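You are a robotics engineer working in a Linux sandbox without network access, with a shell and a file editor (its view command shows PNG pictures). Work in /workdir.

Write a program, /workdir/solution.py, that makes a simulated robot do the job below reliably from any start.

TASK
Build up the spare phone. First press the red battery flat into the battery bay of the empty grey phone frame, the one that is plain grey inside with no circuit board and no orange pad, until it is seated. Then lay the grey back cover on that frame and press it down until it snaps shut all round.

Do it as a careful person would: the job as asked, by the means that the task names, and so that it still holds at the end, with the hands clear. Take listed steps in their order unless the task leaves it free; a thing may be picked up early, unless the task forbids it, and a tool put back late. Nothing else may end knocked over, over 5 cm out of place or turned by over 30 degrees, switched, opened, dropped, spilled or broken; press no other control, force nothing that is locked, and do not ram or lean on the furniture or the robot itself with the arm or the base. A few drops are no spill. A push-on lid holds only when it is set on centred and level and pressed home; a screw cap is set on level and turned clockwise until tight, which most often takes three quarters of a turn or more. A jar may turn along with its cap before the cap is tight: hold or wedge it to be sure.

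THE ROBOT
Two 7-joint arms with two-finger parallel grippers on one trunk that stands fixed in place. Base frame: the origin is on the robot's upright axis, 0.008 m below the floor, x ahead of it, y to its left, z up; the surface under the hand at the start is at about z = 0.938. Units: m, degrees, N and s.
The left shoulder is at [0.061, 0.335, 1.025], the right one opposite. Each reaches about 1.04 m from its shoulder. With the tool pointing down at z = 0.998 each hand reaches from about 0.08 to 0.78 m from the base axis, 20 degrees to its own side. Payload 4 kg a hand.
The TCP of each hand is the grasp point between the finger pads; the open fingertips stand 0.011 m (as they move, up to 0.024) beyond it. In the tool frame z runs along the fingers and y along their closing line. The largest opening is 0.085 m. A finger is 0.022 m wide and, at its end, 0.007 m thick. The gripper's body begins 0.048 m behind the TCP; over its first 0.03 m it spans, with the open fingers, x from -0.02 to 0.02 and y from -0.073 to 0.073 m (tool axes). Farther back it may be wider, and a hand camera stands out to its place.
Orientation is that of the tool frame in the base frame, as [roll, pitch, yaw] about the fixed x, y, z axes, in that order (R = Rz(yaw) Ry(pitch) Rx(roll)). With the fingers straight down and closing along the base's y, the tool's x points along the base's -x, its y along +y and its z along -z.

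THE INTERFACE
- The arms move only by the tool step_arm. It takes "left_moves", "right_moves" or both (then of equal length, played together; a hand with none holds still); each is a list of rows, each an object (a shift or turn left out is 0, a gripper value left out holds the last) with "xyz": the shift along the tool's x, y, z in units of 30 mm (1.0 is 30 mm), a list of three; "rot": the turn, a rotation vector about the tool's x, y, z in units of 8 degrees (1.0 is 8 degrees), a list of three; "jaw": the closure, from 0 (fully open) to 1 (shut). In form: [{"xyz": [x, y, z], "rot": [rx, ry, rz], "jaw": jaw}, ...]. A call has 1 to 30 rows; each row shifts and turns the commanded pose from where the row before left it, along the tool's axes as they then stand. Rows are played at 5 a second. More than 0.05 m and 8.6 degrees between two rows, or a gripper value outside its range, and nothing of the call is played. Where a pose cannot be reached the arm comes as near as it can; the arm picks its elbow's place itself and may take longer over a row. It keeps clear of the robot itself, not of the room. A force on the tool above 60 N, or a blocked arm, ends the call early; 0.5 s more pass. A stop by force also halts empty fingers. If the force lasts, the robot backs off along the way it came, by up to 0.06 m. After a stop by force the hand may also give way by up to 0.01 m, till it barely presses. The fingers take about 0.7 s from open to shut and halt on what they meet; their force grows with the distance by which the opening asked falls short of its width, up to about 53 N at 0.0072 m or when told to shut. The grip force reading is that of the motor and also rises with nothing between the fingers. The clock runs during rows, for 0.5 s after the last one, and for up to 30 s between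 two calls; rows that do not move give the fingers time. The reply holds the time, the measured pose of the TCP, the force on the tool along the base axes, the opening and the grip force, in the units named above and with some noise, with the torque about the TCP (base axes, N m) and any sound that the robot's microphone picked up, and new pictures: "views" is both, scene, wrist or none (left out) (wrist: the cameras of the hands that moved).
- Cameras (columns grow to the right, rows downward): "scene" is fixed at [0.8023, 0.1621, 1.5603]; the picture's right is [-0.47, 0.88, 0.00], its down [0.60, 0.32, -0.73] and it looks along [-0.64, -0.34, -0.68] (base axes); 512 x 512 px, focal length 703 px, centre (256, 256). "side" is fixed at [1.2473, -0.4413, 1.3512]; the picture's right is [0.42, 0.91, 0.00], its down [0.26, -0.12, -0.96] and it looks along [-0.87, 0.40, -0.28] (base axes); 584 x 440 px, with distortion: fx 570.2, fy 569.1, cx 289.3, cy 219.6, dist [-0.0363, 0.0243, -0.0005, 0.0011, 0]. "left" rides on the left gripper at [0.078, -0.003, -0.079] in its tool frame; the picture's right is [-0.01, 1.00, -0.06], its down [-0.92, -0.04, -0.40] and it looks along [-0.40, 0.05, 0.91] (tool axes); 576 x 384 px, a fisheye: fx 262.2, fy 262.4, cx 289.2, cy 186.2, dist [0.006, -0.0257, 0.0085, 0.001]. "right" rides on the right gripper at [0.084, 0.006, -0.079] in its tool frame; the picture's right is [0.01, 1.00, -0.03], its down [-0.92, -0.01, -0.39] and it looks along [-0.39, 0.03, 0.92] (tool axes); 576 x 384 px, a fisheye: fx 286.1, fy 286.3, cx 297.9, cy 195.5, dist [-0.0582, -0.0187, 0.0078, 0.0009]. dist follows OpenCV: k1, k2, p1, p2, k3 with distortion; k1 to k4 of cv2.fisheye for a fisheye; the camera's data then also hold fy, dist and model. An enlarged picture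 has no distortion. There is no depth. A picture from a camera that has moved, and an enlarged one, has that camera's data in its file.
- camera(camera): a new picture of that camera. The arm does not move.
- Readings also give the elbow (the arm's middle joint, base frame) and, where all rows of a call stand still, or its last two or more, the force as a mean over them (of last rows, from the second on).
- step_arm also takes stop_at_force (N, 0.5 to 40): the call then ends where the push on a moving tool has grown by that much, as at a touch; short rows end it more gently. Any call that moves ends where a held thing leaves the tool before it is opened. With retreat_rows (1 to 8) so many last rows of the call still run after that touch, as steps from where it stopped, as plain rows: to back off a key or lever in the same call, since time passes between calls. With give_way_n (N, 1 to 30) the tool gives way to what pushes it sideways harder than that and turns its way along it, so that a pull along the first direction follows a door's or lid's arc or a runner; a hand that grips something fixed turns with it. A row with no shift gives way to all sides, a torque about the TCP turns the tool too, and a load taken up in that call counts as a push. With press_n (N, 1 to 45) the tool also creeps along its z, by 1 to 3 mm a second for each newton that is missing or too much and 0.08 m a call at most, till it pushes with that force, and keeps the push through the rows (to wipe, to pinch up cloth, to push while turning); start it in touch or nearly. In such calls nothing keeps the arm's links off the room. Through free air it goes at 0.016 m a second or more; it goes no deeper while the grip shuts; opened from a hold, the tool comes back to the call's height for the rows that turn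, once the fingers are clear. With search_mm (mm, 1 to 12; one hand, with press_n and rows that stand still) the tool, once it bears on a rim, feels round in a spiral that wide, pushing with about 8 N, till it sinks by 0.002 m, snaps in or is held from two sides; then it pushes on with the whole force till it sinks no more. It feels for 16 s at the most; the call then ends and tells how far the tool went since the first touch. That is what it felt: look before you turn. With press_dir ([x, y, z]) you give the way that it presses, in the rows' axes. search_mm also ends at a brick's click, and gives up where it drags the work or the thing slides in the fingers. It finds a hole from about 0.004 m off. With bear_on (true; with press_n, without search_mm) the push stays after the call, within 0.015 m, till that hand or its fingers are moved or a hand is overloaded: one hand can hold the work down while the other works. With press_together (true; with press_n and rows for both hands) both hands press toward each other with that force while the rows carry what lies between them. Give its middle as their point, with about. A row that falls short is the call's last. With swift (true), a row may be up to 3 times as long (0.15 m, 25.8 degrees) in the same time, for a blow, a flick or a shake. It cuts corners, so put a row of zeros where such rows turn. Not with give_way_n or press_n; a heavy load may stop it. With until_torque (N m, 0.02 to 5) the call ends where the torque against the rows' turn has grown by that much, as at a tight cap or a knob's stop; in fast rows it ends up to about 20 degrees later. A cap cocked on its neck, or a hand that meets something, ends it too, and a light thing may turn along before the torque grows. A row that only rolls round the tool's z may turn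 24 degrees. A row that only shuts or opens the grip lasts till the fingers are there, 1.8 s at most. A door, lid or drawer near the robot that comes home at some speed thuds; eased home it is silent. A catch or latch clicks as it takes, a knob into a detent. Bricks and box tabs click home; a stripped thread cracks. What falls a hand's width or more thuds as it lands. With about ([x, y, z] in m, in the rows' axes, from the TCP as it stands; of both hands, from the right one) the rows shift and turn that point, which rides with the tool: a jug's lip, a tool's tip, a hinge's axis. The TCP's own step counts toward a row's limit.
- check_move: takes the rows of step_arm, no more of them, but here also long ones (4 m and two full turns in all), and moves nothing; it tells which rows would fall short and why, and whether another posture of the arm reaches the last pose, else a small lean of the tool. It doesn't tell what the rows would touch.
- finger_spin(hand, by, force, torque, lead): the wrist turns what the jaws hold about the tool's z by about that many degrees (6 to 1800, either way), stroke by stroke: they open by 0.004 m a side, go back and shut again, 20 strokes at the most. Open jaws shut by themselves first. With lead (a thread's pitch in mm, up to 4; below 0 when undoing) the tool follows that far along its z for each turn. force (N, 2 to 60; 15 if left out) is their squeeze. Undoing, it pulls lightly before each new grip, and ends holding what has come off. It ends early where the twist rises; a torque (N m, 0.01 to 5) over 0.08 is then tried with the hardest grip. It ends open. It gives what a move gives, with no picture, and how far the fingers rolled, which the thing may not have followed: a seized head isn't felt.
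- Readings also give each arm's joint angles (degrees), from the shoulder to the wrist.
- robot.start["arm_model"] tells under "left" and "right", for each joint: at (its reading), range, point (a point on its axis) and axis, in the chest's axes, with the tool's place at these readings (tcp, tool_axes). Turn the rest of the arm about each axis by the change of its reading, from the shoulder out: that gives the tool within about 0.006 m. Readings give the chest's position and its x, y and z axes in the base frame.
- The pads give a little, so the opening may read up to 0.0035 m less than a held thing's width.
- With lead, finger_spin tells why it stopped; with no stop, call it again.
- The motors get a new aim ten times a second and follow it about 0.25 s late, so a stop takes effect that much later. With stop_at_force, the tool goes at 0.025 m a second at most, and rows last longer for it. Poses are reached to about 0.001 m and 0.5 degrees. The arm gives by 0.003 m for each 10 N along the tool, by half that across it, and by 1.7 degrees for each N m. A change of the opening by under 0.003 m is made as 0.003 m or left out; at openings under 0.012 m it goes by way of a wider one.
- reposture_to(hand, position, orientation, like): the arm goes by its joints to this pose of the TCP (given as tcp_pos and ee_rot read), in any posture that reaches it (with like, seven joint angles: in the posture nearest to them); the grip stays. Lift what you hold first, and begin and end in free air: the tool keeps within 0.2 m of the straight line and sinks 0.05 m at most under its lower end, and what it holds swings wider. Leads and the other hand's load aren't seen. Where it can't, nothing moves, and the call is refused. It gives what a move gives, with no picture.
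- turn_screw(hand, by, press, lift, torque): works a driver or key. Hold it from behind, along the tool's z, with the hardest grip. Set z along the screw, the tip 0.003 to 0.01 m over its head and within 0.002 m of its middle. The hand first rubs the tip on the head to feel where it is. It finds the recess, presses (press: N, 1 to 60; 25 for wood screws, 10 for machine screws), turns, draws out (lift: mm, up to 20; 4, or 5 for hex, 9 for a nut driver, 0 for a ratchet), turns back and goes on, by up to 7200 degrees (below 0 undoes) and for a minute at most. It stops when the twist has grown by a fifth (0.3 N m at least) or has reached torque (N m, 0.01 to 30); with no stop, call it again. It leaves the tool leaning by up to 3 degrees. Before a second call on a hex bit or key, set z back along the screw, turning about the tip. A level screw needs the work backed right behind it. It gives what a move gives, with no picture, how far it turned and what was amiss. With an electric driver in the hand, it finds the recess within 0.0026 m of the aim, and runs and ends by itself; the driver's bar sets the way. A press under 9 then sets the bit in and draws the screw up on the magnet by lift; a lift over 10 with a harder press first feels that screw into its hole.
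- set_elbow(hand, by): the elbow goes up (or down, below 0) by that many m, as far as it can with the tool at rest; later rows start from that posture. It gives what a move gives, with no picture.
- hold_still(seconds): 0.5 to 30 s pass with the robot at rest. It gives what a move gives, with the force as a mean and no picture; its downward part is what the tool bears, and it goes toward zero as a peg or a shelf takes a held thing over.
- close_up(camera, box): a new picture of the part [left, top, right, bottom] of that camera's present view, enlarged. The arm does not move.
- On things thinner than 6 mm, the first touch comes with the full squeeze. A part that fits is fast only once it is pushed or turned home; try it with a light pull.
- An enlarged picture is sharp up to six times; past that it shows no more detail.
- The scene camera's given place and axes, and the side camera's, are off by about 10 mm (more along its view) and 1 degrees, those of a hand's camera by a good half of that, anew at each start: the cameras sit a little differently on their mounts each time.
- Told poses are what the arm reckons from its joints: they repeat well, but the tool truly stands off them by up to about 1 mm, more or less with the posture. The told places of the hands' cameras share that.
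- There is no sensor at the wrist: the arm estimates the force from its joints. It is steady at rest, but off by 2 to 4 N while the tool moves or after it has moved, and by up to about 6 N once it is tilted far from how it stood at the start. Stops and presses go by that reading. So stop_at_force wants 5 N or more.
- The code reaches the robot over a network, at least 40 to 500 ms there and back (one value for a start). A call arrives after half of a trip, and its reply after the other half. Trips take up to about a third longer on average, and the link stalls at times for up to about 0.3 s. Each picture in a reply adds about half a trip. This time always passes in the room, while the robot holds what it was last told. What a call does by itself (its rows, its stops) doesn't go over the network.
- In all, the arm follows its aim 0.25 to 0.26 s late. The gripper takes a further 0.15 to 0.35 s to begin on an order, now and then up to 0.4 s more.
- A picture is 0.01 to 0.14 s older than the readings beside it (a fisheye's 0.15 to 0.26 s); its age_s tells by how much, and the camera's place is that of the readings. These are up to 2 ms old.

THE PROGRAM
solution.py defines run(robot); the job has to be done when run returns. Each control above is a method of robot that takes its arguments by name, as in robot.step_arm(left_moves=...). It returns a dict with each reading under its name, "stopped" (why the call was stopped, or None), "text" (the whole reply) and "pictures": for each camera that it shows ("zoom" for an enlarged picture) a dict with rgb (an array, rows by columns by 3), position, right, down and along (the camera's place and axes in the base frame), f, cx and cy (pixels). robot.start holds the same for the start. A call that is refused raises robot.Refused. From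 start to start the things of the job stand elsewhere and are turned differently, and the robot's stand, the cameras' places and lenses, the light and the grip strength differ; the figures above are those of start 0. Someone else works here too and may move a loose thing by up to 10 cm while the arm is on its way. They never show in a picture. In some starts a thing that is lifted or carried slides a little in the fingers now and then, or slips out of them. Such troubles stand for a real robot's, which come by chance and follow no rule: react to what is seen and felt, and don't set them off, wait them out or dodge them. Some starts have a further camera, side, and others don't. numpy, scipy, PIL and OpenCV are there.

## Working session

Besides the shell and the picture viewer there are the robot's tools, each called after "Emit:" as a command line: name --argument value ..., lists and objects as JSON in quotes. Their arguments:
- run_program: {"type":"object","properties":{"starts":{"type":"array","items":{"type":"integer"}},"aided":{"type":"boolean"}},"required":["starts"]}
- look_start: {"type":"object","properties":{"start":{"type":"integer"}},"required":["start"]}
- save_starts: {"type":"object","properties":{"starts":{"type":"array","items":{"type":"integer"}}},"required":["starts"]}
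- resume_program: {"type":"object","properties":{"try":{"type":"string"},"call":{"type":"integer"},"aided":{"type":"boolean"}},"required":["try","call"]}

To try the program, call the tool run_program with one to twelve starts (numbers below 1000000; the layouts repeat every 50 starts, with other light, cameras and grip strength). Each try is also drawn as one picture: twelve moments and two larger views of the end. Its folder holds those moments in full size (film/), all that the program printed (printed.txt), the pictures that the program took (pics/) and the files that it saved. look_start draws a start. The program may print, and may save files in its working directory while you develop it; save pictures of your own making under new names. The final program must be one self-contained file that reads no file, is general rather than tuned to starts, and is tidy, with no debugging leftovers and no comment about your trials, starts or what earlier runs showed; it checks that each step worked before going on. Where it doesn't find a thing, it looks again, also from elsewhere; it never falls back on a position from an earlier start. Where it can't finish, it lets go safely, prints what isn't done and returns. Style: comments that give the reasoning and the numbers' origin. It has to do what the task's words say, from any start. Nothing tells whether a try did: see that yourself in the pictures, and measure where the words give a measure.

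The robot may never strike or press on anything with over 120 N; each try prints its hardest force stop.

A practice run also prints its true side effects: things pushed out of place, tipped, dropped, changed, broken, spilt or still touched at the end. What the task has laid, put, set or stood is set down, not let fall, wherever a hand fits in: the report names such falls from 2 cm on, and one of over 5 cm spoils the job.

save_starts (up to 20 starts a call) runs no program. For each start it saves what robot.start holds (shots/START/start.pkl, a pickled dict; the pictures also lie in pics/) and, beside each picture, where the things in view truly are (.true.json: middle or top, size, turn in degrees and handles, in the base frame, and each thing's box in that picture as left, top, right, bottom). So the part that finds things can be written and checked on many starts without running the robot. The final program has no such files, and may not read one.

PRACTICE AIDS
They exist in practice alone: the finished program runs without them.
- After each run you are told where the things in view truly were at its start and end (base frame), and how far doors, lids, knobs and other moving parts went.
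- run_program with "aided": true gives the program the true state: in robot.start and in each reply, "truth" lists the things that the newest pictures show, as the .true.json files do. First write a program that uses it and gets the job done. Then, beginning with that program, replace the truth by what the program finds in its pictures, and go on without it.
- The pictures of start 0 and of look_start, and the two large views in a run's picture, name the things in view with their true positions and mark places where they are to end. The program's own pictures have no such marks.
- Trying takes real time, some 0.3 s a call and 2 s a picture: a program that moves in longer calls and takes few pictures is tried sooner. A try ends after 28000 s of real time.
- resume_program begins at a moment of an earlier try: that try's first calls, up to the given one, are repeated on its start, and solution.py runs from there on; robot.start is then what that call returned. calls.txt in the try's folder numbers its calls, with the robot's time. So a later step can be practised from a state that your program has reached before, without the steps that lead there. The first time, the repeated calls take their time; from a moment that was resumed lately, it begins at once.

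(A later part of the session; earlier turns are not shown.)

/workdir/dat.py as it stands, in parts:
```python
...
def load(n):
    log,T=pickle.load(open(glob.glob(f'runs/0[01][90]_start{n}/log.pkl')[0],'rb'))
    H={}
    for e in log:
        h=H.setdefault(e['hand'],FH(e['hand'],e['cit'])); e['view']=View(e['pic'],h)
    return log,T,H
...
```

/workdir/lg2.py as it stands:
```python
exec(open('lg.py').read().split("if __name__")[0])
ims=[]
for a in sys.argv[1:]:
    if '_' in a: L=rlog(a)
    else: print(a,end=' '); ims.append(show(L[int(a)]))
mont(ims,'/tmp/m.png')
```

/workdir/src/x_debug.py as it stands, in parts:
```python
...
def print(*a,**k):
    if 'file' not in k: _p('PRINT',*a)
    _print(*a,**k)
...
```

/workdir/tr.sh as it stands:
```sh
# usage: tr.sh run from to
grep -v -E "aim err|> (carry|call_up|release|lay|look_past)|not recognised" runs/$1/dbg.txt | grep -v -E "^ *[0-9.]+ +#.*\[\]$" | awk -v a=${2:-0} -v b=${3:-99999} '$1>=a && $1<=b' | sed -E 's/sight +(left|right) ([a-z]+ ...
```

Emit:
run_program --starts '[9,11,13,17,15,16]'

```text
start 9: the program ran to its end; ended at 834 s after 470 calls; force stops 0; side effects: none; picture: runs/024_start9/film.png
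truly, at the start (base frame, m): spare phone frame middle [0.411, -0.136, 0.929], turned -172.0 degrees; grey back cover middle [0.505, -0.147, 0.93], turned -169.0 degrees; red phone battery middle [0.466, 0.169, 0.928], turned 108.0 degrees; battery bracket middle [0.648, -0.056, 0.933], turned to 0.0 degrees (shut 0.0, open 95.0); scrap shield can middle [0.615, 0.133, 0.935], turned 174.0 degrees; steel scrap dish middle [0.626, 0.132, 0.936], turned 54.0 degrees; scrap shield can middle [0.63, 0.122, 0.935], turned -66.0 degrees; scrap shield can middle [0.632, 0.141, 0.935], turned 54.0 degrees; black phone under repair middle [0.67, -0.064, 0.93], turned 131.0 degrees; black back cover middle [0.684, -0.278, 0.93], turned -167.0 degrees; customer phone middle [0.684, -0.278, 0.929], turned -167.0 degrees; green phone battery middle [0.685, -0.051, 0.93], turned 131.0 degrees; alcohol dispenser dish middle [0.701, -0.429, 1.012], slid to -0.0 (shut 0.0, open 0.005); hot plate dial middle [0.735, 0.111, 0.984], turned to 0.0 degrees (shut 0.0, open 90.0); corroded green board middle [0.62, 0.319, 0.928], turned -170.0 degrees; alcohol dispenser middle [0.701, -0.429, 0.965], turned 69.0 degrees
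truly, at the end (base frame, m): spare phone frame middle [0.43, -0.133, 0.929], turned -172.0 degrees; alcohol dispenser dish middle [0.701, -0.429, 1.012], slid to -0.0 (shut 0.0, open 0.005); alcohol dispenser middle [0.701, -0.429, 0.965], turned 69.0 degrees; corroded green board middle [0.62, 0.319, 0.928], turned -170.0 degrees; cleaner start button middle [0.711, 0.282, 0.999], slid to -0.0 (shut 0.0, open 0.003); black back cover middle [0.684, -0.278, 0.93], turned -167.0 degrees; customer phone middle [0.684, -0.278, 0.929], turned -167.0 degrees; grey back cover middle [0.43, -0.133, 0.93], turned -172.0 degrees; cleaner lid middle [0.82, 0.33, 1.022], turned to -0.0 degrees (shut 0.0, open 100.0); ultrasonic cleaner middle [0.795, 0.328, 0.973], turned -86.0 degrees; red phone battery middle [0.428, -0.113, 0.93], turned -172.0 degrees
truly, parts that move: battery bracket turns from 0 (shut) to 95 (open) degrees: 0 at the start, 0 to 0 on the way, 0 at the end; alcohol dispenser dish slides from 0 (shut) to 5 (open) mm: -0 at the start, -0 to -0 on the way, -0 at the end; hot plate dial turns from 0 (shut) to 90 (open) degrees: 0 at the start, 0 to 0 on the way, 0 at the end; cleaner start button slides from 0 (shut) to 3 (open) mm: -0 at the start, -0 to -0 on the way, -0 at the end; bracket screw turns from 0 (shut) to 720 (open) degrees: 0 at the start, 0 to 0 on the way, 0 at the end; phone power key slides from 0 (shut) to 1 (open) mm: -0 at the start, -0 to -0 on the way, -0 at the end; curing lamp button slides from 0 (shut) to 3 (open) mm: -0 at the start, -0 to -0 on the way, -0 at the end; cleaner lid turns from 0 (shut) to 100 (open) degrees: -0 at the start, -0 to -0 on the way, -0 at the end
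Looking again: the battery slipped out of the fingers.
Looking again: the battery slipped out of the fingers.
Looking again: the battery is hemmed in.
Looking again: the battery is hemmed in.
Looking again: the battery slipped out of the fingers.
Looking again: the battery had to be pushed to a better place.
Looking again: the battery had to be pushed to a better place.
Looking again: the battery slipped out of the fingers.
Looking again: the battery slipped out of the fingers.
Looking again: the battery slipped out of the fingers.
The battery is pressed home.
Looking again: the cover had to be pushed to a better place.
Looking again: the cover slipped out of the fingers.
Looking again: the cover had to be pushed to a better place.
Looking again: the cover slipped out of the fingers.
Looking again: the cover slipped out of the fingers.
Looking again: the cover slipped out of the fingers.
Looking again: the cover slipped out of the fingers.
Looking again: the cover slipped out of the fingers.
The cover is pressed home.

start 11: the program ran to its end; ended at 538 s after 328 calls; force stops 0; side effects: none; picture: runs/024_start11/film.png
truly, at the start (base frame, m): spare phone frame middle [0.43, 0.071, 0.934], turned 122.0 degrees; grey back cover middle [0.453, -0.108, 0.935], turned -176.0 degrees; red phone battery middle [0.415, 0.214, 0.933], turned 93.0 degrees; battery bracket middle [0.619, -0.027, 0.938], turned to 0.0 degrees (shut 0.0, open 95.0); green phone battery middle [0.603, 0.007, 0.935], turned -123.0 degrees; black phone under repair middle [0.62, -0.004, 0.935], turned -123.0 degrees; scrap shield can middle [0.567, 0.208, 0.94], turned -156.0 degrees; black back cover middle [0.651, -0.243, 0.935], turned -176.0 degrees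; customer phone middle [0.651, -0.243, 0.934], turned -176.0 degrees; scrap shield can middle [0.578, 0.224, 0.94], turned 84.0 degrees; steel scrap dish middle [0.577, 0.213, 0.941], turned 84.0 degrees; scrap shield can middle [0.586, 0.206, 0.94], turned -36.0 degrees; corroded green board middle [0.564, 0.359, 0.932], turned 180.0 degrees; cleaner start button middle [0.658, 0.334, 1.004], slid to -0.0 (shut 0.0, open 0.003); alcohol dispenser dish middle [0.651, -0.39, 1.017], slid to -0.0 (shut 0.0, open 0.005); hot plate dial middle [0.688, 0.164, 0.989], turned to 0.0 degrees (shut 0.0, open 90.0)
truly, at the end (base frame, m): spare phone frame middle [0.432, 0.071, 0.934], turned 123.0 degrees; alcohol dispenser dish middle [0.651, -0.39, 1.017], slid to -0.0 (shut 0.0, open 0.005); corroded green board middle [0.564, 0.359, 0.932], turned 180.0 degrees; cleaner start button middle [0.658, 0.334, 1.004], slid to -0.0 (shut 0.0, open 0.003); alcohol dispenser middle [0.651, -0.39, 0.97], turned 55.0 degrees; cleaner lid middle [0.765, 0.386, 1.027], turned to -0.0 degrees (shut 0.0, open 100.0); phone power key middle [0.615, -0.265, 0.934], slid to -0.0 (shut 0.0, open 0.001); ultrasonic cleaner middle [0.74, 0.383, 0.977], turned -84.0 degrees; scrap shield can middle [0.578, 0.224, 0.94], turned 84.0 degrees; scrap shield can middle [0.567, 0.208, 0.94], turned -156.0 degrees; steel scrap dish middle [0.577, 0.213, 0.941], turned 84.0 degrees; scrap shield can middle [0.586, 0.206, 0.94], turned -36.0 degrees; black back cover middle [0.651, -0.243, 0.935], turned -176.0 degrees; customer phone middle [0.651, -0.243, 0.934], turned -176.0 degrees; curing lamp tray middle [0.772, 0.547, 0.945], slid to 0.0 (shut 0.0, open 0.175); glue curing lamp middle [0.8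, 0.55, 0.964], turned -84.0 degrees
truly, parts that move: battery bracket turns from 0 (shut) to 95 (open) degrees: 0 at the start, 0 to 0 on the way, 0 at the end; cleaner start button slides from 0 (shut) to 3 (open) mm: -0 at the start, -0 to -0 on the way, -0 at the end; alcohol dispenser dish slides from 0 (shut) to 5 (open) mm: -0 at the start, -0 to -0 on the way, -0 at the end; hot plate dial turns from 0 (shut) to 90 (open) degrees: 0 at the start, 0 to 0 on the way, 0 at the end; cleaner lid turns from 0 (shut) to 100 (open) degrees: -0 at the start, -0 to -0 on the way, -0 at the end; curing lamp tray slides from 0 (shut) to 175 (open) mm: 0 at the start, 0 to 0 on the way, 0 at the end; phone power key slides from 0 (shut) to 1 (open) mm: -0 at the start, -0 to -0 on the way, -0 at the end
Looking again: the battery slipped out of the fingers.
Looking again: the battery had to be pushed to a better place.
Looking again: the battery slipped out of the fingers.
Looking again: the battery slipped out of the fingers.
Looking again: the battery slipped out of the fingers.
Looking again: the battery slipped out of the fingers.
The battery is pressed home.
Looking again: the cover slipped out of the fingers.
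Looking again: the cover slipped out of the fingers.
Looking again: the cover slipped out of the fingers.
Looking again: the cover slipped out of the fingers.
Looking again: the cover slipped out of the fingers.
Looking again: the cover slipped out of the fingers.
Looking again: the cover slipped out of the fingers.
The cover is pressed home.

start 13: the program ran to its end; ended at 749 s after 468 calls; force stops 0; side effects: none; picture: runs/024_start13/film.png
truly, at the start (base frame, m): spare phone frame middle [0.382, -0.023, 0.925], turned 19.0 degrees; red phone battery middle [0.439, 0.094, 0.924], turned 96.0 degrees; scrap shield can middle [0.593, 0.073, 0.93], turned -159.0 degrees; grey back cover middle [0.446, -0.228, 0.926], turned 177.0 degrees; scrap shield can middle [0.605, 0.088, 0.93], turned 81.0 degrees; steel scrap dish middle [0.603, 0.077, 0.932], turned 81.0 degrees; scrap shield can middle [0.612, 0.07, 0.93], turned -39.0 degrees; corroded green board middle [0.607, 0.238, 0.923], turned 171.0 degrees; cleaner start button middle [0.698, 0.186, 0.995], slid to -0.0 (shut 0.0, open 0.003); hot plate dial middle [0.703, 0.013, 0.98], turned to 0.0 degrees (shut 0.0, open 90.0); battery bracket middle [0.596, -0.154, 0.929], turned to 0.0 degrees (shut 0.0, open 95.0); phone power key middle [0.573, -0.392, 0.925], slid to -0.0 (shut 0.0, open 0.001); black back cover middle [0.609, -0.37, 0.926], turned -177.0 degrees; customer phone middle [0.609, -0.37, 0.925], turned -177.0 degrees; black phone under repair middle [0.617, -0.145, 0.925], turned 174.0 degrees; green phone battery middle [0.619, -0.125, 0.926], turned 174.0 degrees
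truly, at the end (base frame, m): spare phone frame middle [0.417, -0.045, 0.925], turned 20.0 degrees; alcohol dispenser dish middle [0.592, -0.524, 1.008], slid to -0.0 (shut 0.0, open 0.005); alcohol dispenser middle [0.592, -0.524, 0.961], turned 70.0 degrees; black back cover middle [0.609, -0.37, 0.926], turned -177.0 degrees; customer phone middle [0.609, -0.37, 0.925], turned -177.0 degrees; corroded green board middle [0.607, 0.238, 0.923], turned 171.0 degrees; soldering iron lead middle [0.669, 0.658, 0.926]; blue opening pick middle [0.755, -0.461, 0.932], turned 108.0 degrees; phone middle frame middle [0.739, -0.366, 0.934], turned -179.0 degrees; cleaner start button middle [0.698, 0.186, 0.995], slid to -0.0 (shut 0.0, open 0.003); curing lamp button middle [0.804, 0.343, 0.991], slid to -0.0 (shut 0.0, open 0.003); small green antenna board middle [0.752, -0.298, 0.936], turned -179.0 degrees; battery bracket middle [0.596, -0.154, 0.929], turned to 0.0 degrees (shut 0.0, open 95.0)
truly, parts that move: cleaner start button slides from 0 (shut) to 3 (open) mm: -0 at the start, -0 to -0 on the way, -0 at the end; hot plate dial turns from 0 (shut) to 90 (open) degrees: 0 at the start, 0 to 0 on the way, 0 at the end; battery bracket turns from 0 (shut) to 95 (open) degrees: 0 at the start, 0 to 0 on the way, 0 at the end; phone power key slides from 0 (shut) to 1 (open) mm: -0 at the start, -0 to -0 on the way, -0 at the end; cleaner lid turns from 0 (shut) to 100 (open) degrees: -0 at the start, -0 to -0 on the way, -0 at the end; alcohol dispenser dish slides from 0 (shut) to 5 (open) mm: -0 at the start, -0 to -0 on the way, -0 at the end; curing lamp button slides from 0 (shut) to 3 (open) mm: -0 at the start, -0 to -0 on the way, -0 at the end; bracket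 screw turns from 0 (shut) to 720 (open) degrees: 0 at the start, 0 to 0 on the way, 0 at the end
Looking again: the battery slipped out of the fingers.
Looking again: the battery slipped out of the fingers.
Looking again: the battery slipped out of the fingers.
Looking again: the battery slipped out of the fingers.
Looking again: the battery slipped out of the fingers.
Looking again: the battery slipped out of the fingers.
Looking again: the battery had to be pushed to a better place.
Looking again: the battery slipped out of the fingers.
The battery is pressed home.
Looking again: the cover slipped out of the fingers.
Looking again: the cover slipped out of the fingers.
Looking again: the cover slipped out of the fingers.
Looking again: the cover slipped out of the fingers.
Looking again: the cover slipped out of the fingers.
Looking again: the cover slipped out of the fingers.
Looking again: the cover slipped out of the fingers.
Looking again: the right hand met nothing on its way down (None).
Looking again: the cover had to be pushed to a better place.
The cover is pressed home.

start 17: the program ran to its end; ended at 392 s after 234 calls; force stops 0; side effects: none; picture: runs/024_start17/film.png
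truly, at the start (base frame, m): spare phone frame middle [0.352, -0.057, 0.943], turned 174.0 degrees; grey back cover middle [0.446, -0.094, 0.944], turned 176.0 degrees; red phone battery middle [0.414, 0.219, 0.942], turned 100.0 degrees; scrap shield can middle [0.543, 0.223, 0.948], turned 149.0 degrees; scrap shield can middle [0.552, 0.207, 0.948], turned -91.0 degrees; steel scrap dish middle [0.552, 0.218, 0.95], turned 149.0 degrees; scrap shield can middle [0.562, 0.223, 0.948], turned 29.0 degrees; battery bracket middle [0.626, -0.034, 0.947], turned to 0.0 degrees (shut 0.0, open 95.0); green phone battery middle [0.617, 0.002, 0.944], turned -133.0 degrees; black phone under repair middle [0.631, -0.011, 0.943], turned -133.0 degrees; black back cover middle [0.648, -0.232, 0.944], turned -179.0 degrees; customer phone middle [0.648, -0.232, 0.943], turned -179.0 degrees; corroded green board middle [0.583, 0.374, 0.941], turned -157.0 degrees; hot plate dial middle [0.701, 0.159, 0.998], turned to 0.0 degrees (shut 0.0, open 90.0); cleaner start button middle [0.678, 0.33, 1.013], slid to -0.0 (shut 0.0, open 0.003); alcohol dispenser dish middle [0.644, -0.422, 1.026], slid to -0.0 (shut 0.0, open 0.005)
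truly, at the end (base frame, m): spare phone frame middle [0.353, -0.058, 0.943], turned 175.0 degrees; alcohol dispenser dish middle [0.644, -0.422, 1.026], slid to -0.0 (shut 0.0, open 0.005); alcohol dispenser middle [0.644, -0.422, 0.979], turned 123.0 degrees; corroded green board middle [0.583, 0.374, 0.941], turned -157.0 degrees; scrap shield can middle [0.543, 0.223, 0.948], turned 149.0 degrees; scrap shield can middle [0.562, 0.223, 0.948], turned 29.0 degrees; steel scrap dish middle [0.552, 0.218, 0.95], turned 149.0 degrees; phone power key middle [0.611, -0.253, 0.943], slid to -0.0 (shut 0.0, open 0.001); scrap shield can middle [0.552, 0.207, 0.948], turned -91.0 degrees; cleaner lid middle [0.788, 0.377, 1.036], turned to -0.0 degrees (shut 0.0, open 100.0); ultrasonic cleaner middle [0.762, 0.376, 0.986], turned -86.0 degrees; black back cover middle [0.648, -0.232, 0.944], turned -179.0 degrees; customer phone middle [0.648, -0.232, 0.943], turned -179.0 degrees; curing lamp tray middle [0.801, 0.539, 0.953], slid to 0.0 (shut 0.0, open 0.175); soldering iron lead middle [0.601, 0.797, 0.944]; glue curing lamp middle [0.829, 0.54, 0.973], turned -86.0 degrees
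truly, parts that move: battery bracket turns from 0 (shut) to 95 (open) degrees: 0 at the start, 0 to 0 on the way, 0 at the end; hot plate dial turns from 0 (shut) to 90 (open) degrees: 0 at the start, 0 to 0 on the way, 0 at the end; cleaner start button slides from 0 (shut) to 3 (open) mm: -0 at the start, -0 to -0 on the way, -0 at the end; alcohol dispenser dish slides from 0 (shut) to 5 (open) mm: -0 at the start, -0 to -0 on the way, -0 at the end; cleaner lid turns from 0 (shut) to 100 (open) degrees: -0 at the start, -0 to -0 on the way, -0 at the end; curing lamp tray slides from 0 (shut) to 175 (open) mm: 0 at the start, 0 to 0 on the way, 0 at the end; phone power key slides from 0 (shut) to 1 (open) mm: -0 at the start, -0 to -0 on the way, -0 at the end
Looking again: the battery slipped out of the fingers.
Looking again: the battery slipped out of the fingers.
Looking again: the battery is hemmed in.
Looking again: the battery is hemmed in.
Looking again: the battery is hemmed in.
Looking again: the battery is hemmed in.
Looking again: the battery is hemmed in.
Looking again: the battery is hemmed in.
Looking again: the battery is hemmed in.
Looking again: the battery is hemmed in.
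Not done: the battery is not pressed home.
Not done: the cover is not pressed home.

start 15: the program ran to its end; ended at 663 s after 374 calls; force stops 0; side effects: none; picture: runs/024_start15/film.png
truly, at the start (base frame, m): spare phone frame middle [0.494, 0.067, 0.936], turned -159.0 degrees; red phone battery middle [0.446, 0.183, 0.935], turned 109.0 degrees; scrap shield can middle [0.6, 0.213, 0.941], turned 164.0 degrees; scrap shield can middle [0.613, 0.2, 0.941], turned -76.0 degrees; steel scrap dish middle [0.61, 0.21, 0.942], turned 44.0 degrees; grey back cover middle [0.483, -0.142, 0.936], turned 172.0 degrees; scrap shield can middle [0.618, 0.218, 0.941], turned 44.0 degrees; corroded green board middle [0.622, 0.323, 0.934], turned -174.0 degrees; cleaner start button middle [0.71, 0.29, 1.006], slid to -0.0 (shut 0.0, open 0.003); hot plate dial middle [0.732, 0.119, 0.991], turned to 0.0 degrees (shut 0.0, open 90.0); green phone battery middle [0.663, -0.031, 0.937], turned -140.0 degrees; black phone under repair middle [0.676, -0.047, 0.936], turned -140.0 degrees; battery bracket middle [0.667, -0.068, 0.94], turned to 0.0 degrees (shut 0.0, open 95.0); black back cover middle [0.674, -0.279, 0.937], turned 179.0 degrees; customer phone middle [0.674, -0.279, 0.936], turned 179.0 degrees; ultrasonic cleaner middle [0.795, 0.335, 0.979], turned -87.0 degrees
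truly, at the end (base frame, m): spare phone frame middle [0.492, 0.064, 0.936], turned -160.0 degrees; alcohol dispenser dish middle [0.679, -0.419, 1.018], slid to -0.0 (shut 0.0, open 0.005); alcohol dispenser middle [0.679, -0.419, 0.972], turned 104.0 degrees; corroded green board middle [0.622, 0.323, 0.934], turned -174.0 degrees; cleaner start button middle [0.71, 0.29, 1.006], slid to -0.0 (shut 0.0, open 0.003); black back cover middle [0.674, -0.279, 0.937], turned 179.0 degrees; scrap shield can middle [0.6, 0.213, 0.941], turned 164.0 degrees; customer phone middle [0.674, -0.279, 0.936], turned 179.0 degrees; scrap shield can middle [0.618, 0.218, 0.941], turned 44.0 degrees; steel scrap dish middle [0.61, 0.21, 0.942], turned 44.0 degrees; scrap shield can middle [0.613, 0.2, 0.941], turned -76.0 degrees; cleaner lid middle [0.82, 0.336, 1.028], turned to -0.0 degrees (shut 0.0, open 100.0); soldering iron lead middle [0.636, 0.757, 0.937]; ultrasonic cleaner middle [0.795, 0.335, 0.979], turned -87.0 degrees
truly, parts that move: cleaner start button slides from 0 (shut) to 3 (open) mm: -0 at the start, -0 to -0 on the way, -0 at the end; hot plate dial turns from 0 (shut) to 90 (open) degrees: 0 at the start, 0 to 0 on the way, 0 at the end; battery bracket turns from 0 (shut) to 95 (open) degrees: 0 at the start, 0 to 0 on the way, 0 at the end; alcohol dispenser dish slides from 0 (shut) to 5 (open) mm: -0 at the start, -0 to -0 on the way, -0 at the end; bracket screw turns from 0 (shut) to 720 (open) degrees: 0 at the start, 0 to 0 on the way, 0 at the end; phone power key slides from 0 (shut) to 1 (open) mm: -0 at the start, -0 to -0 on the way, -0 at the end; curing lamp button slides from 0 (shut) to 3 (open) mm: -0 at the start, -0 to -0 on the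 way, -0 at the end; cleaner lid turns from 0 (shut) to 100 (open) degrees: -0 at the start, -0 to -0 on the way, -0 at the end
Looking again: the battery slipped out of the fingers.
Looking again: the battery had to be pushed to a better place.
Looking again: the battery slipped out of the fingers.
Looking again: the battery slipped out of the fingers.
Looking again: the battery slipped out of the fingers.
Looking again: the battery slipped out of the fingers.
The battery is pressed home.
Looking again: the cover slipped out of the fingers.
Looking again: the cover had to be pushed to a better place.
Looking again: the cover slipped out of the fingers.
Looking again: the cover slipped out of the fingers.
Looking again: the cover slipped out of the fingers.
Looking again: the cover slipped out of the fingers.
Looking again: the cover slipped out of the fingers.
Looking again: the cover lies askew on the frame.
The cover is pressed home.

start 16: the program ran to its end; ended at 549 s after 344 calls; force stops 0; side effects: none; picture: runs/024_start16/film.png
truly, at the start (base frame, m): spare phone frame middle [0.519, 0.016, 0.925], turned -169.0 degrees; grey back cover middle [0.52, -0.163, 0.926], turned -161.0 degrees; red phone battery middle [0.504, 0.172, 0.924], turned 101.0 degrees; battery bracket middle [0.695, -0.106, 0.929], turned to 0.0 degrees (shut 0.0, open 95.0); green phone battery middle [0.689, -0.07, 0.926], turned -138.0 degrees; scrap shield can middle [0.642, 0.127, 0.93], turned -119.0 degrees; scrap shield can middle [0.641, 0.146, 0.93], turned 121.0 degrees; black phone under repair middle [0.703, -0.084, 0.926], turned -138.0 degrees; steel scrap dish middle [0.647, 0.136, 0.932], turned 121.0 degrees; black back cover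 middle [0.706, -0.303, 0.926], turned -178.0 degrees; customer phone middle [0.706, -0.303, 0.925], turned -178.0 degrees; scrap shield can middle [0.658, 0.136, 0.93], turned 1.0 degrees; alcohol dispenser dish middle [0.691, -0.438, 1.008], slid to -0.0 (shut 0.0, open 0.005); alcohol dispenser middle [0.691, -0.438, 0.961], turned 65.0 degrees; corroded green board middle [0.687, 0.291, 0.923], turned 166.0 degrees; coin vibration motor middle [0.814, -0.226, 0.936], turned -176.0 degrees
truly, at the end (base frame, m): spare phone frame middle [0.521, 0.017, 0.925], turned -169.0 degrees; alcohol dispenser dish middle [0.691, -0.438, 1.008], slid to -0.0 (shut 0.0, open 0.005); alcohol dispenser middle [0.691, -0.438, 0.961], turned 65.0 degrees; corroded green board middle [0.687, 0.291, 0.923], turned 166.0 degrees; black back cover middle [0.706, -0.303, 0.926], turned -178.0 degrees; customer phone middle [0.706, -0.303, 0.925], turned -178.0 degrees; cleaner start button middle [0.772, 0.257, 0.995], slid to -0.0 (shut 0.0, open 0.003)
truly, parts that move: battery bracket turns from 0 (shut) to 95 (open) degrees: 0 at the start, 0 to 0 on the way, 0 at the end; alcohol dispenser dish slides from 0 (shut) to 5 (open) mm: -0 at the start, -0 to -0 on the way, -0 at the end; cleaner start button slides from 0 (shut) to 3 (open) mm: -0 at the start, -0 to -0 on the way, -0 at the end; hot plate dial turns from 0 (shut) to 90 (open) degrees: 0 at the start, 0 to 0 on the way, 0 at the end; bracket screw turns from 0 (shut) to 720 (open) degrees: 0 at the start, 0 to 0 on the way, 0 at the end
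Looking again: the battery slipped out of the fingers.
Looking again: the battery had to be pushed to a better place.
Looking again: the battery slipped out of the fingers.
Looking again: the battery slipped out of the fingers.
Looking again: the battery slipped out of the fingers.
Looking again: the battery slipped out of the fingers.
The battery is pressed home.
Looking again: the cover slipped out of the fingers.
Looking again: the cover slipped out of the fingers.
Looking again: the cover slipped out of the fingers.
Looking again: the cover slipped out of the fingers.
Looking again: the cover slipped out of the fingers.
Looking again: the cover slipped out of the fingers.
The cover is pressed home.
```

```bash
cd /workdir && grep -h -E "MOVING| mount " runs/024*/dbg.txt | cut -c1-120 | head -50; for r in 9 17; do sh tr.sh 024_start$r | grep -B6 -m1 "hemmed"; done; sh tr.sh 024_start13 | grep -B8 -A22 "met nothing"
```

```text
   7.4    MOVING [-0.04  0.36  0.03] 0.03
   7.4    MOVING [-0.04  0.36  0.03] 0.03
   7.4    MOVING [-0.04  0.36  0.03] 0.03
   7.4    MOVING [ 0.43  0.29 -0.18] -0.07
  16.0    MOVING [-0.39  0.19  0.04] 0.01
  19.5    MOVING [0.07 0.44 0.02] 0.02
  23.4    MOVING [0.34 0.3  0.26] 0.08
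  30.7    MOVING [0.24 0.28 0.06] 0.05
  56.2 mount [-7.3   2.31 10.37] [-0.68  0.1  -0.17] ([430.56 71.64 931.00 y122.22 t0.00] 0.08)
  57.9    MOVING [0.14 0.23 0.24] 0.04
  82.3    MOVING [0.4  0.16 0.12] 0.10
  86.2    MOVING [-0.13  0.12  0.43] 0.04
 114.8    MOVING [-0.05  0.09  0.38] 0.09
 139.3    MOVING [0.54 0.31 0.27] 0.09
 143.4    MOVING [0.03 0.4  0.17] 0.06
 169.2    MOVING [0.41 0.34 0.11] 0.09
 217.1    MOVING [0.22 0.22 0.34] 0.09
 217.1    MOVING [0.31 0.27 0.24] 0.09
 219.2    MOVING [ 0.19 -0.18  0.36] 0.09
 245.4    MOVING [ 0.35 -0.03  0.16] 0.07
 282.2    MOVING [ 0.18  0.43 -0.11] 0.01
 285.1    MOVING [-0.21  0.26  0.35] 0.04
 307.9    MOVING [ 0.28  0.21 -0.36] 0.04
 317.1    MOVING [ 0.21 -0.15  0.28] 0.03
 340.7    MOVING [ 0.24 -0.   -0.26] 0.01
 343.4    MOVING [ 0.3  -0.03  0.23] 0.03
 364.4    MOVING [0.4  0.38 0.4 ] 0.01
 390.5    MOVING [0.16 0.06 0.47] 0.09
 392.7    MOVING [0.02 0.21 0.29] 0.00
 416.4    MOVING [0.16 0.36 0.09] -0.00
 418.4    MOVING [0.36 0.22 0.19] 0.09
 418.4    MOVING [ 0.37  0.26 -0.01] 0.09
 442.4    MOVING [0.42 0.32 0.29] -0.01
 444.4    MOVING [0.24 0.37 0.17] 0.05
 444.4    MOVING [0.25 0.38 0.08] 0.05
 446.4    MOVING [0.06 0.31 0.26] 0.02
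 471.2    MOVING [ 0.44  0.22 -0.04] 0.01
 489.0    MOVING [0.12 0.02 0.48] 0.02
 501.6    MOVING [0.41 0.31 0.19] -0.00
 501.6    MOVING [0.46 0.21 0.19] -0.00
  18.7    MOVING [-0.06  0.34 -0.29] 0.02
  26.0    MOVING [0.27 0.01 0.34] 0.01
  32.3    MOVING [0.36 0.35 0.05] -0.05
  53.8 mount [ 0.51  2.82 -2.87] [ 0.19 -0.06 -0.27] ([382.60 -22.66 921.90 y19.03 t0.00] 0.09)
  63.3    MOVING [0.4  0.06 0.19] 0.06
  82.3    MOVING [ 0.43  0.02 -0.15] 0.04
  84.3    MOVING [0.52 0.05 0.2 ] 0.04
 116.3    MOVING [ 0.71 -0.43  0.1 ] 0.00
 137.6    MOVING [0.43 0.17 0.02] -0.02
 163.6    MOVING [ 0.4  -0.14  0.28] -0.04
 122.5 rests_in_seat  battery -> False
 122.5 > pick  battery None
 125.4    MOVING [-0.02 -0.39  0.3 ] -0.06
 125.4 see left battery -> Fit(0.90 [420.43 -107.88 931.89 y-178.04 t0.40])
 133.3 touch 7.98
 133.3 > shove battery [420.43 -107.88 931.89 y-178.04 t0.40] rel [-13.79 -27.36 5.95 y-5.97 t0.29]
 133.3 PRINT Looking again: the battery is hemmed in.
 120.7 > pick  battery None
 123.3    MOVING [ 0.04 -0.36  0.  ] 0.08
 123.3 see left battery -> Fit(0.90 [353.51 -57.20 944.60 y178.57 t3.14])
 123.3 room [ 1  1  1  1  2  2  2  2  3  3  3 15 15 21 22 22 22 22 22 22 22]
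 131.0 touch 7.13
 131.0 > shove battery [353.51 -57.20 944.60 y178.57 t3.14] rel [-1.57 -0.25 5.17 y4.82 t3.16]
 131.0 PRINT Looking again: the battery is hemmed in.
 571.4    #338 step_arm  [0.4016, -0.0327, 0.9549] [-1.0, 0.9, 0.2] 0.072 [29.4, 23.2, -16.4, 96.2, 8.2, 58.2, 60.5] ['stopped in row 4 (right hand): the held thing left 
 571.4 PRINT Looking again: the cover slipped out of the fingers.
 576.7 see right cover -> Fit(0.80 [400.21 -32.48 930.47 y19.62 t0.58])
 579.1 see right cover -> Fit(0.80 [400.27 -32.57 930.49 y19.63 t0.60])
 579.1 see right frame -> None
 579.1 rests_in_seat  cover -> False
 579.1 > pick  cover None
 581.9 see right cover -> Fit(0.86 [399.50 -26.97 934.49 y19.63 t0.67])
 591.2 PRINT Looking again: the right hand met nothing on its way down (None).
 591.2 > survey 
 600.7    MOVING [-0.06  0.35 -0.25] -0.00
 600.7 see left frame -> None
 600.7    MOVING [-0.06  0.35 -0.24] -0.00
 600.7 see left frame -> None
 600.7    MOVING [-0.15  0.34 -0.23] -0.01
 600.7 see left frame -> None
 600.7    MOVING [-0.15  0.34 -0.13] -0.01
 600.7 see left frame -> None
 600.7 see right frame -> None
 600.7 see right frame -> None
 600.7 see right frame -> None
 600.7 see right frame -> None
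 600.7 see right frame -> None
 600.7 see right cover -> None
 600.7 see right cover -> Fit(0.95 [609.93 -368.92 922.99 y-176.51 t0.26])
 600.7 hole_detail view [609.93 -368.92 922.99 y-176.51 t0.26] -> 151.46
 600.7 see right cover -> None
 600.7 see right cover -> None
 600.7 see right cover -> None
 600.7 see right cover -> None
 600.7    MOVING [-0.15  0.34 -0.14] -0.01
```

View /workdir/runs/024_start17/film.png

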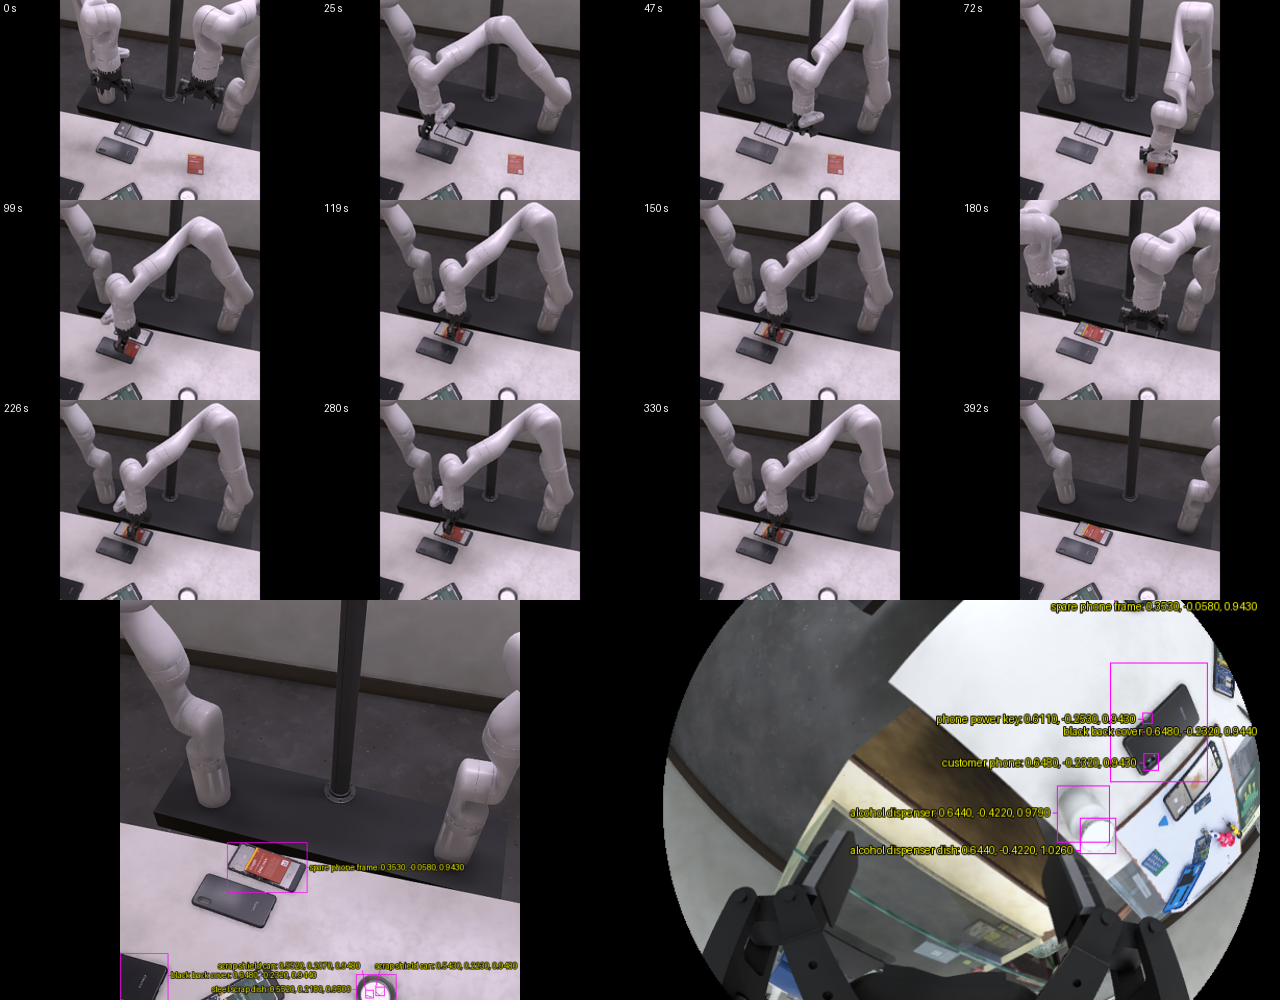

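```bash
cd /workdir && sh tr.sh 024_start17 120 300 | grep -E "touch|room|shove"|head -12; sh tr.sh 024_start9 120 230 | grep -E "touch|room|shove|DROP"; sh tr.sh 024_start13 601 700 | grep -v -E "MOVING|None$" | head -30; python3 lg.py 024_start13 | awk '$2>576 && $2<583' | cut -c1-40; python3 lg.py 024_start17 | awk '$2>123 && $2<124' | cut -c1-40;python3 lg.py 024_start9 | awk '$2>125 && $2<126' | cut -c1-40
```

```text
 123.3 room [ 1  1  1  1  2  2  2  2  3  3  3 15 15 21 22 22 22 22 22 22 22]
 131.0 touch 7.13
 131.0 > shove battery [353.51 -57.20 944.60 y178.57 t3.14] rel [-1.57 -0.25 5.17 y4.82 t3.16]
 152.9 room [ 1  1  1  1  2  2  2  2  3  3  4 15 18 22 22 22 22 22 22 22 22]
 160.5 touch 6.83
 168.4 > shove battery [353.34 -56.83 944.66 y178.59 t3.12] rel [-1.62 -0.08 5.76 y4.84 t3.22]
 189.3 room [ 1  1  1  1  2  2  2  2  3  3  3  4 15 18 22 22 22 22 22 22 22]
 197.0 touch 6.93
 205.6 > shove battery [353.24 -57.16 944.47 y178.53 t3.13] rel [-1.49 -0.01 5.42 y4.78 t3.26]
 226.2 room [ 0  1  1  1  1  1  2  2  4 15 22 22 22 22 22 22 22 22 22 22 22]
 233.9 touch 6.53
 242.1 > shove battery [352.95 -57.50 944.65 y177.65 t3.05] rel [-0.66 0.19 5.68 y3.91 t3.12]
 133.3 touch 7.98
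 133.3 > shove battery [420.43 -107.88 931.89 y-178.04 t0.40] rel [-13.79 -27.36 5.95 y-5.97 t0.29]
 165.2 touch 6.78
 173.9 > shove battery [420.36 -108.11 931.77 y-178.01 t0.46] rel [-13.61 -27.05 5.89 y-5.96 t0.37]
 206.2 touch 2.13
 211.6 DROP battery 27.1 -1.5 1.1
 225.4 room [ 1 22 22 22 22 22 22 22 22 22 22 22 22 22 22 22 22 22 22 22 22]
 614.5 see right frame -> Fit(0.83 [412.45 -42.05 922.15 y19.85 t0.04])
 614.5 see right cover -> Fit(0.98 [610.57 -370.04 921.74 y-176.65 t0.20])
 614.5 hole_detail view [610.57 -370.04 921.74 y-176.65 t0.20] -> 137.73
 627.7 see right cover -> Fit(0.74 [399.70 -31.45 924.87 y20.28 t3.89])
 635.7 see right cover -> Fit(0.86 [399.34 -27.66 934.36 y19.64 t0.91])
 635.7 rests_in_seat  cover -> False
 638.6 see right cover -> Fit(0.85 [399.81 -32.76 929.93 y19.62 t1.11])
 647.7 touch 4.03
 651.2    #412 step_arm  [0.4015, -0.032, 0.9486] [-1.7, 0.5, 0.3] 0.0725 [28.7, 26.0, -18.8, 93.3, 10.3, 62.1, 59.2] ['stopped in row 5 (right hand): the held thing left
 654.5 > shove cover [399.81 -32.76 929.93 y19.62 t1.11] rel [-8.74 13.04 7.77 y-0.23 t1.13]
 665.7 feel  [368.25 55.78 921.90 y19.62 t0.00] -> -0.10
 669.1    shoved to [-0.03 72.87 18.11 y89.88 t0.97]
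 670.8 PRINT Looking again: the cover had to be pushed to a better place.
 672.7 see right cover -> Fit(0.82 [401.85 -50.96 926.69 y19.02 t3.68])
 674.9 see right cover -> Fit(0.80 [402.20 -50.62 926.59 y19.02 t3.68])
 674.9 rests_in_seat  cover -> False
 677.7 see right cover -> Fit(0.81 [401.84 -50.81 926.99 y19.01 t3.68])
 686.2 touch 3.35
 693.7 check_load change [-0.24  1.67 -0.63] [-0.23  0.15 -0.02]
 693.7 see right frame -> Fit(1.00 [414.73 -47.18 921.48 y20.13 t0.28])
80 576.7 right cover ((10, 10, 4, 2, 4, 
81 579.1 right cover ((10, 10, 4, 2, 4, 
82 579.1 right frame ((10, 10, 1.5, 0.3,
83 581.9 right cover ((10, 10, 4, 2, 4, 
17 123.3 left battery ((10, 10, 4, 2, 4,
17 125.4 left battery ((10, 10, 4, 2, 4,
```

```bash
cd /workdir && python3 lg2.py 024_start13 81 83 024_start17 17 024_start9 17; grep -A3 -E "^ *(131.0|160.5|16[0-8].[0-9]) " runs/024_start17/dbg.txt | cut -c1-330 | head -20; grep -E "^ *(133.3|165.2|206.2|17[0-3].[0-9]) " runs/024_start9/dbg.txt | cut -c1-330; sh tr.sh 024_start9 174 207
```

```text
81 83 17 17  131.0 touch 7.13
 131.0 > shove battery [353.51 -57.20 944.60 y178.57 t3.14] rel [-1.57 -0.25 5.17 y4.82 t3.16]
 131.0 PRINT Looking again: the battery is hemmed in.
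 131.0 > survey 
 139.5    MOVING [-0.16 -0.18  0.49] 0.00
 139.5    not recognised: log 18
 139.5 sight  left frame [444.22 -90.88 939.60 y177.00 t0.00] -> None
--
 160.5 touch 6.83
 168.4 > shove battery [353.34 -56.83 944.66 y178.59 t3.12] rel [-1.62 -0.08 5.76 y4.84 t3.22]
 168.4 PRINT Looking again: the battery is hemmed in.
 168.4 > survey 
 177.1    MOVING [ 0.06 -0.65  0.07] 0.01
 177.1    not recognised: log 25
 177.1 sight  left frame [445.41 -93.21 939.60 y177.00 t0.00] -> None
 133.3 touch 7.98
 133.3 > shove battery [420.43 -107.88 931.89 y-178.04 t0.40] rel [-13.79 -27.36 5.95 y-5.97 t0.29]
 133.3 PRINT Looking again: the battery is hemmed in.
 133.3 > survey 
 165.2 touch 6.78
 173.9 > shove battery [420.36 -108.11 931.77 y-178.01 t0.46] rel [-13.61 -27.05 5.89 y-5.96 t0.37]
 173.9 PRINT Looking again: the battery is hemmed in.
 173.9 > survey 
 206.2 touch 2.13
 183.1 see left frame -> None
 183.1 see left frame -> None
 183.1    MOVING [ 0.27 -0.33  0.03] -0.12
 183.1 see left frame -> Fit(0.70 [411.57 -136.65 924.49 y-171.78 t0.42])
 183.1 see left battery -> Fit(1.00 [418.86 -107.06 930.97 y-177.58 t0.88])
 183.1 see right cover -> Fit(0.97 [506.89 -145.74 920.48 y-169.83 t0.80])
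 194.5 see left battery -> Fit(0.92 [417.54 -108.43 931.98 y-177.52 t0.45])
 194.5 see left frame -> Fit(0.70 [410.28 -136.93 925.97 y-171.91 t0.17])
 194.5 rests_in_seat  battery -> False
 194.5 > pick  battery None
 197.4    MOVING [-0.01 -0.19  0.49] 0.02
 197.4 see left battery -> Fit(0.93 [417.63 -108.14 931.63 y-177.52 t0.47])
 206.2 touch 2.13
```

View /tmp/m.png

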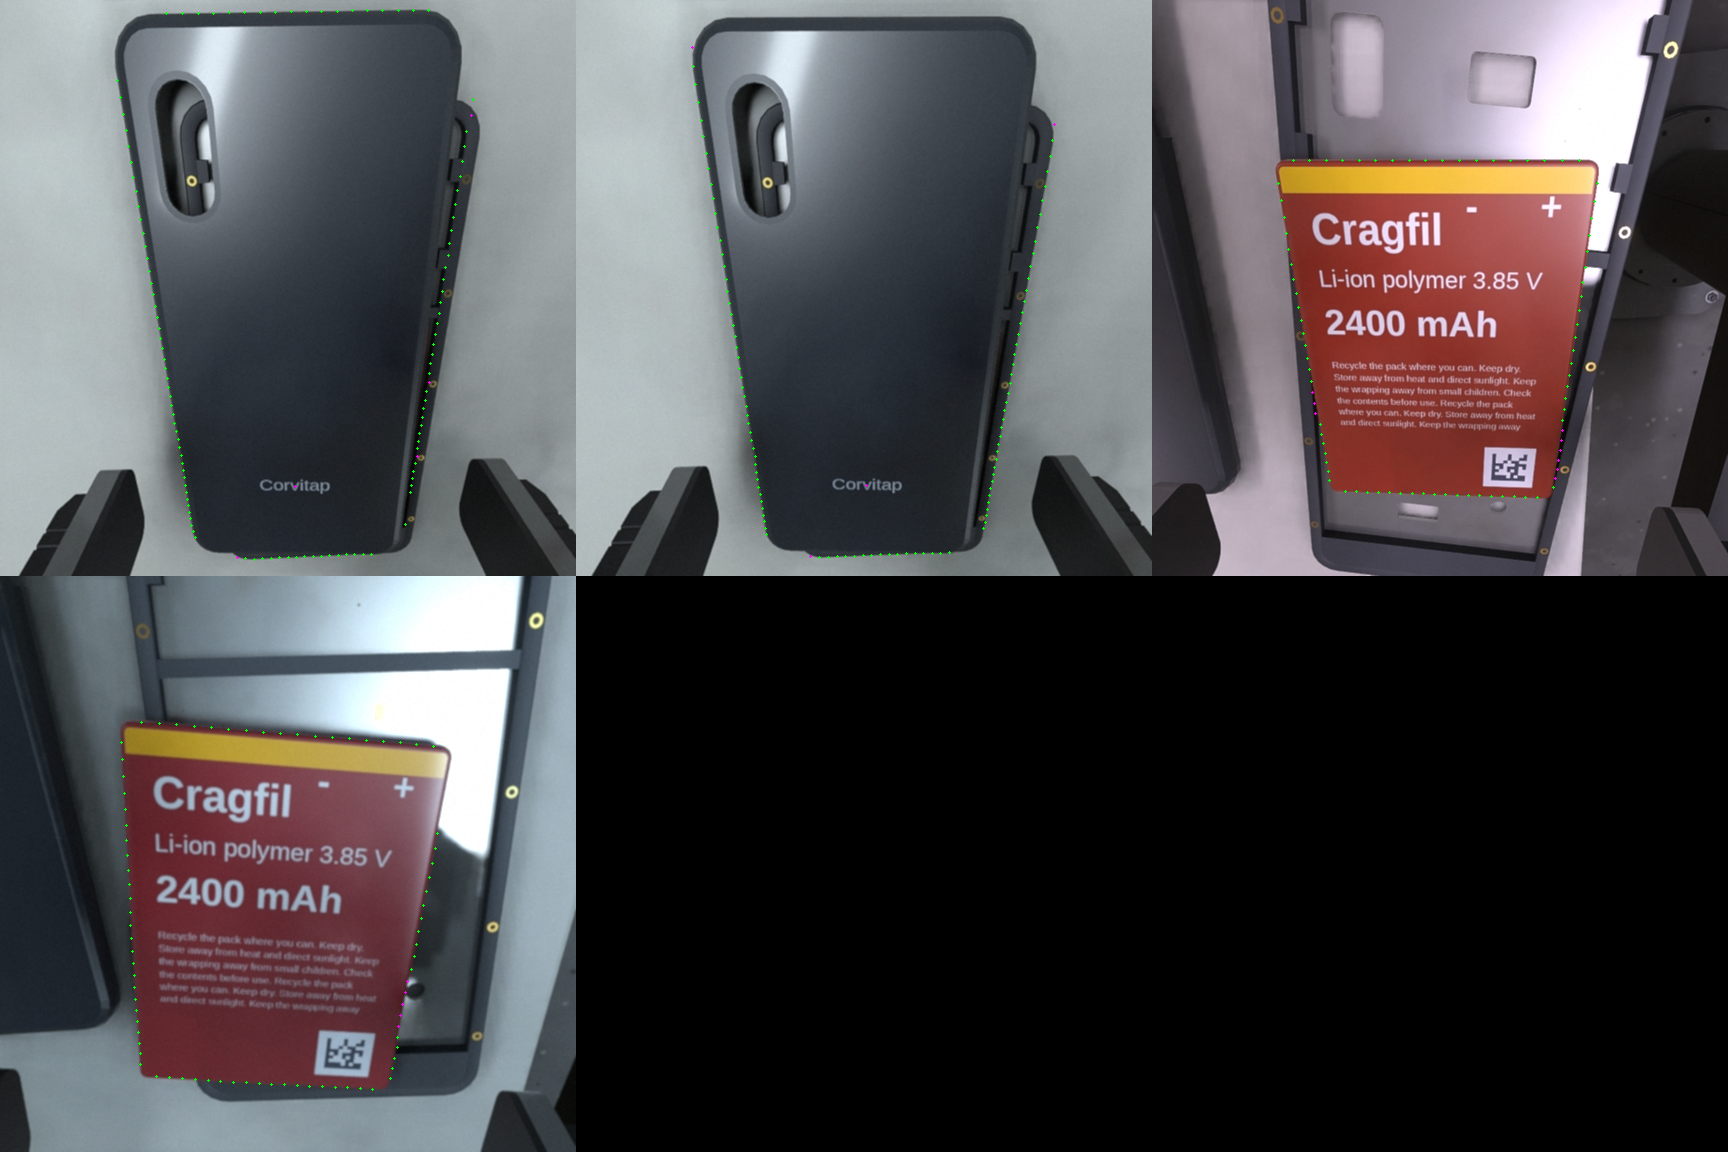

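```bash
cd /workdir && ls shots/0/pics; python3 - <<'E'
import json,glob,numpy as np
def rect(t):
    c=np.array(t.get('centre') or t.get('middle'))[:2]; s=np.array(t['size'][:2])/2; a=np.radians(t['yaw'])
    R=np.array([[np.cos(a),-np.sin(a)],[np.sin(a),np.cos(a)]])
    u=np.linspace(-1,1,60); P=np.vstack([np.c_[u,u*0+1],np.c_[u,u*0-1],np.c_[u*0+1,u],np.c_[u*0-1,u]])*s
    return P@R.T+c
for n in range(20):
    T={}
    for f in glob.glob(f'shots/{n}/pics/*.true.json'):
        d=json.load(open(f)); d=d if isinstance(d,list) else d.get('things',d)
        for t in d: T[t['name']]=t
    out=[]
    for a in ('spare phone frame','grey back cover','red phone battery'):
        if a not in T: continue
        g=sorted((np.linalg.norm(rect(T[a])[:,None]-rect(t)[None],axis=2).min()*1e3,k) for k,t in T.items() if k!=a and 'size' in t and 'yaw' in t and ('centre' in t))
        out.append('%s: %s'%(a.split()[-1],', '.join('%.0f %s'%(x,k[:12]) for x,k in g[:2])))
    print(n,' | '.join(out))
E
```

```text
000_left.json
000_left.png
000_left.true.json
000_right.json
000_right.png
000_right.true.json
000_scene.json
000_scene.png
000_scene.true.json
000_side.json
000_side.png
000_side.true.json
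0 frame: 44 grey back co, 87 steel scrap  | cover: 44 spare phone , 66 black phone  | battery: 88 spare phone , 99 steel scrap 
1 frame: 43 red phone ba, 52 grey back co | cover: 52 spare phone , 87 black phone  | battery: 43 spare phone , 71 steel scrap 
2 frame: 46 grey back co, 65 red phone ba | cover: 46 spare phone , 83 black back c | battery: 65 spare phone , 88 steel scrap 
3 frame: 10 red phone ba, 23 steel scrap  | cover: 92 black phone , 108 black back c | battery: 10 spare phone , 115 steel scrap 
4 frame: 32 grey back co, 59 red phone ba | cover: 32 spare phone , 91 black phone  | battery: 59 spare phone , 67 steel scrap 
5 frame: 33 grey back co, 71 red phone ba | cover: 33 spare phone , 74 black back c | battery: 71 spare phone , 113 steel scrap 
6 frame: 31 grey back co, 47 black phone  | cover: 31 spare phone , 45 black phone  | battery: 89 steel scrap , 91 spare phone 
7 frame: 22 red phone ba, 78 grey back co | cover: 67 black phone , 77 black back c | battery: 22 spare phone , 71 steel scrap 
8 frame: 38 red phone ba, 41 grey back co | cover: 41 spare phone , 82 black phone  | battery: 38 spare phone , 78 steel scrap 
9 frame: 13 grey back co, 146 black phone  | cover: 13 spare phone , 55 black phone  | battery: 70 steel scrap , 111 scrap shield
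10 frame: 4 red phone ba, 48 grey back co | cover: 48 spare phone , 76 black phone  | battery: 4 spare phone , 80 steel scrap 
11 frame: 40 grey back co, 47 red phone ba | cover: 40 spare phone , 61 black phone  | battery: 47 spare phone , 82 steel scrap 
12 frame: 4 red phone ba, 17 corroded gre | cover: 60 black phone , 66 green phone  | battery: 4 spare phone , 108 steel scrap 
13 frame: 9 red phone ba, 50 grey back co | cover: 50 spare phone , 86 black back c | battery: 9 spare phone , 83 steel scrap 
14 frame: 27 red phone ba, 56 grey back co | cover: 56 spare phone , 103 black phone  | battery: 27 spare phone , 83 steel scrap 
15 frame: 17 red phone ba, 45 grey back co | cover: 45 spare phone , 89 black phone  | battery: 17 spare phone , 77 steel scrap 
16 frame: 15 grey back co, 48 red phone ba | cover: 15 spare phone , 84 black back c | battery: 48 spare phone , 50 steel scrap 
17 frame: 21 grey back co, 154 black phone  | cover: 21 spare phone , 69 black phone  | battery: 46 steel scrap , 98 scrap shield
18 frame: 36 red phone ba, 87 grey back co | cover: 60 black phone , 87 spare phone  | battery: 36 spare phone , 99 steel scrap 
19 frame: 9 red phone ba, 43 grey back co | cover: 43 spare phone , 54 black phone  | battery: 9 spare phone , 84 steel scrap 
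```

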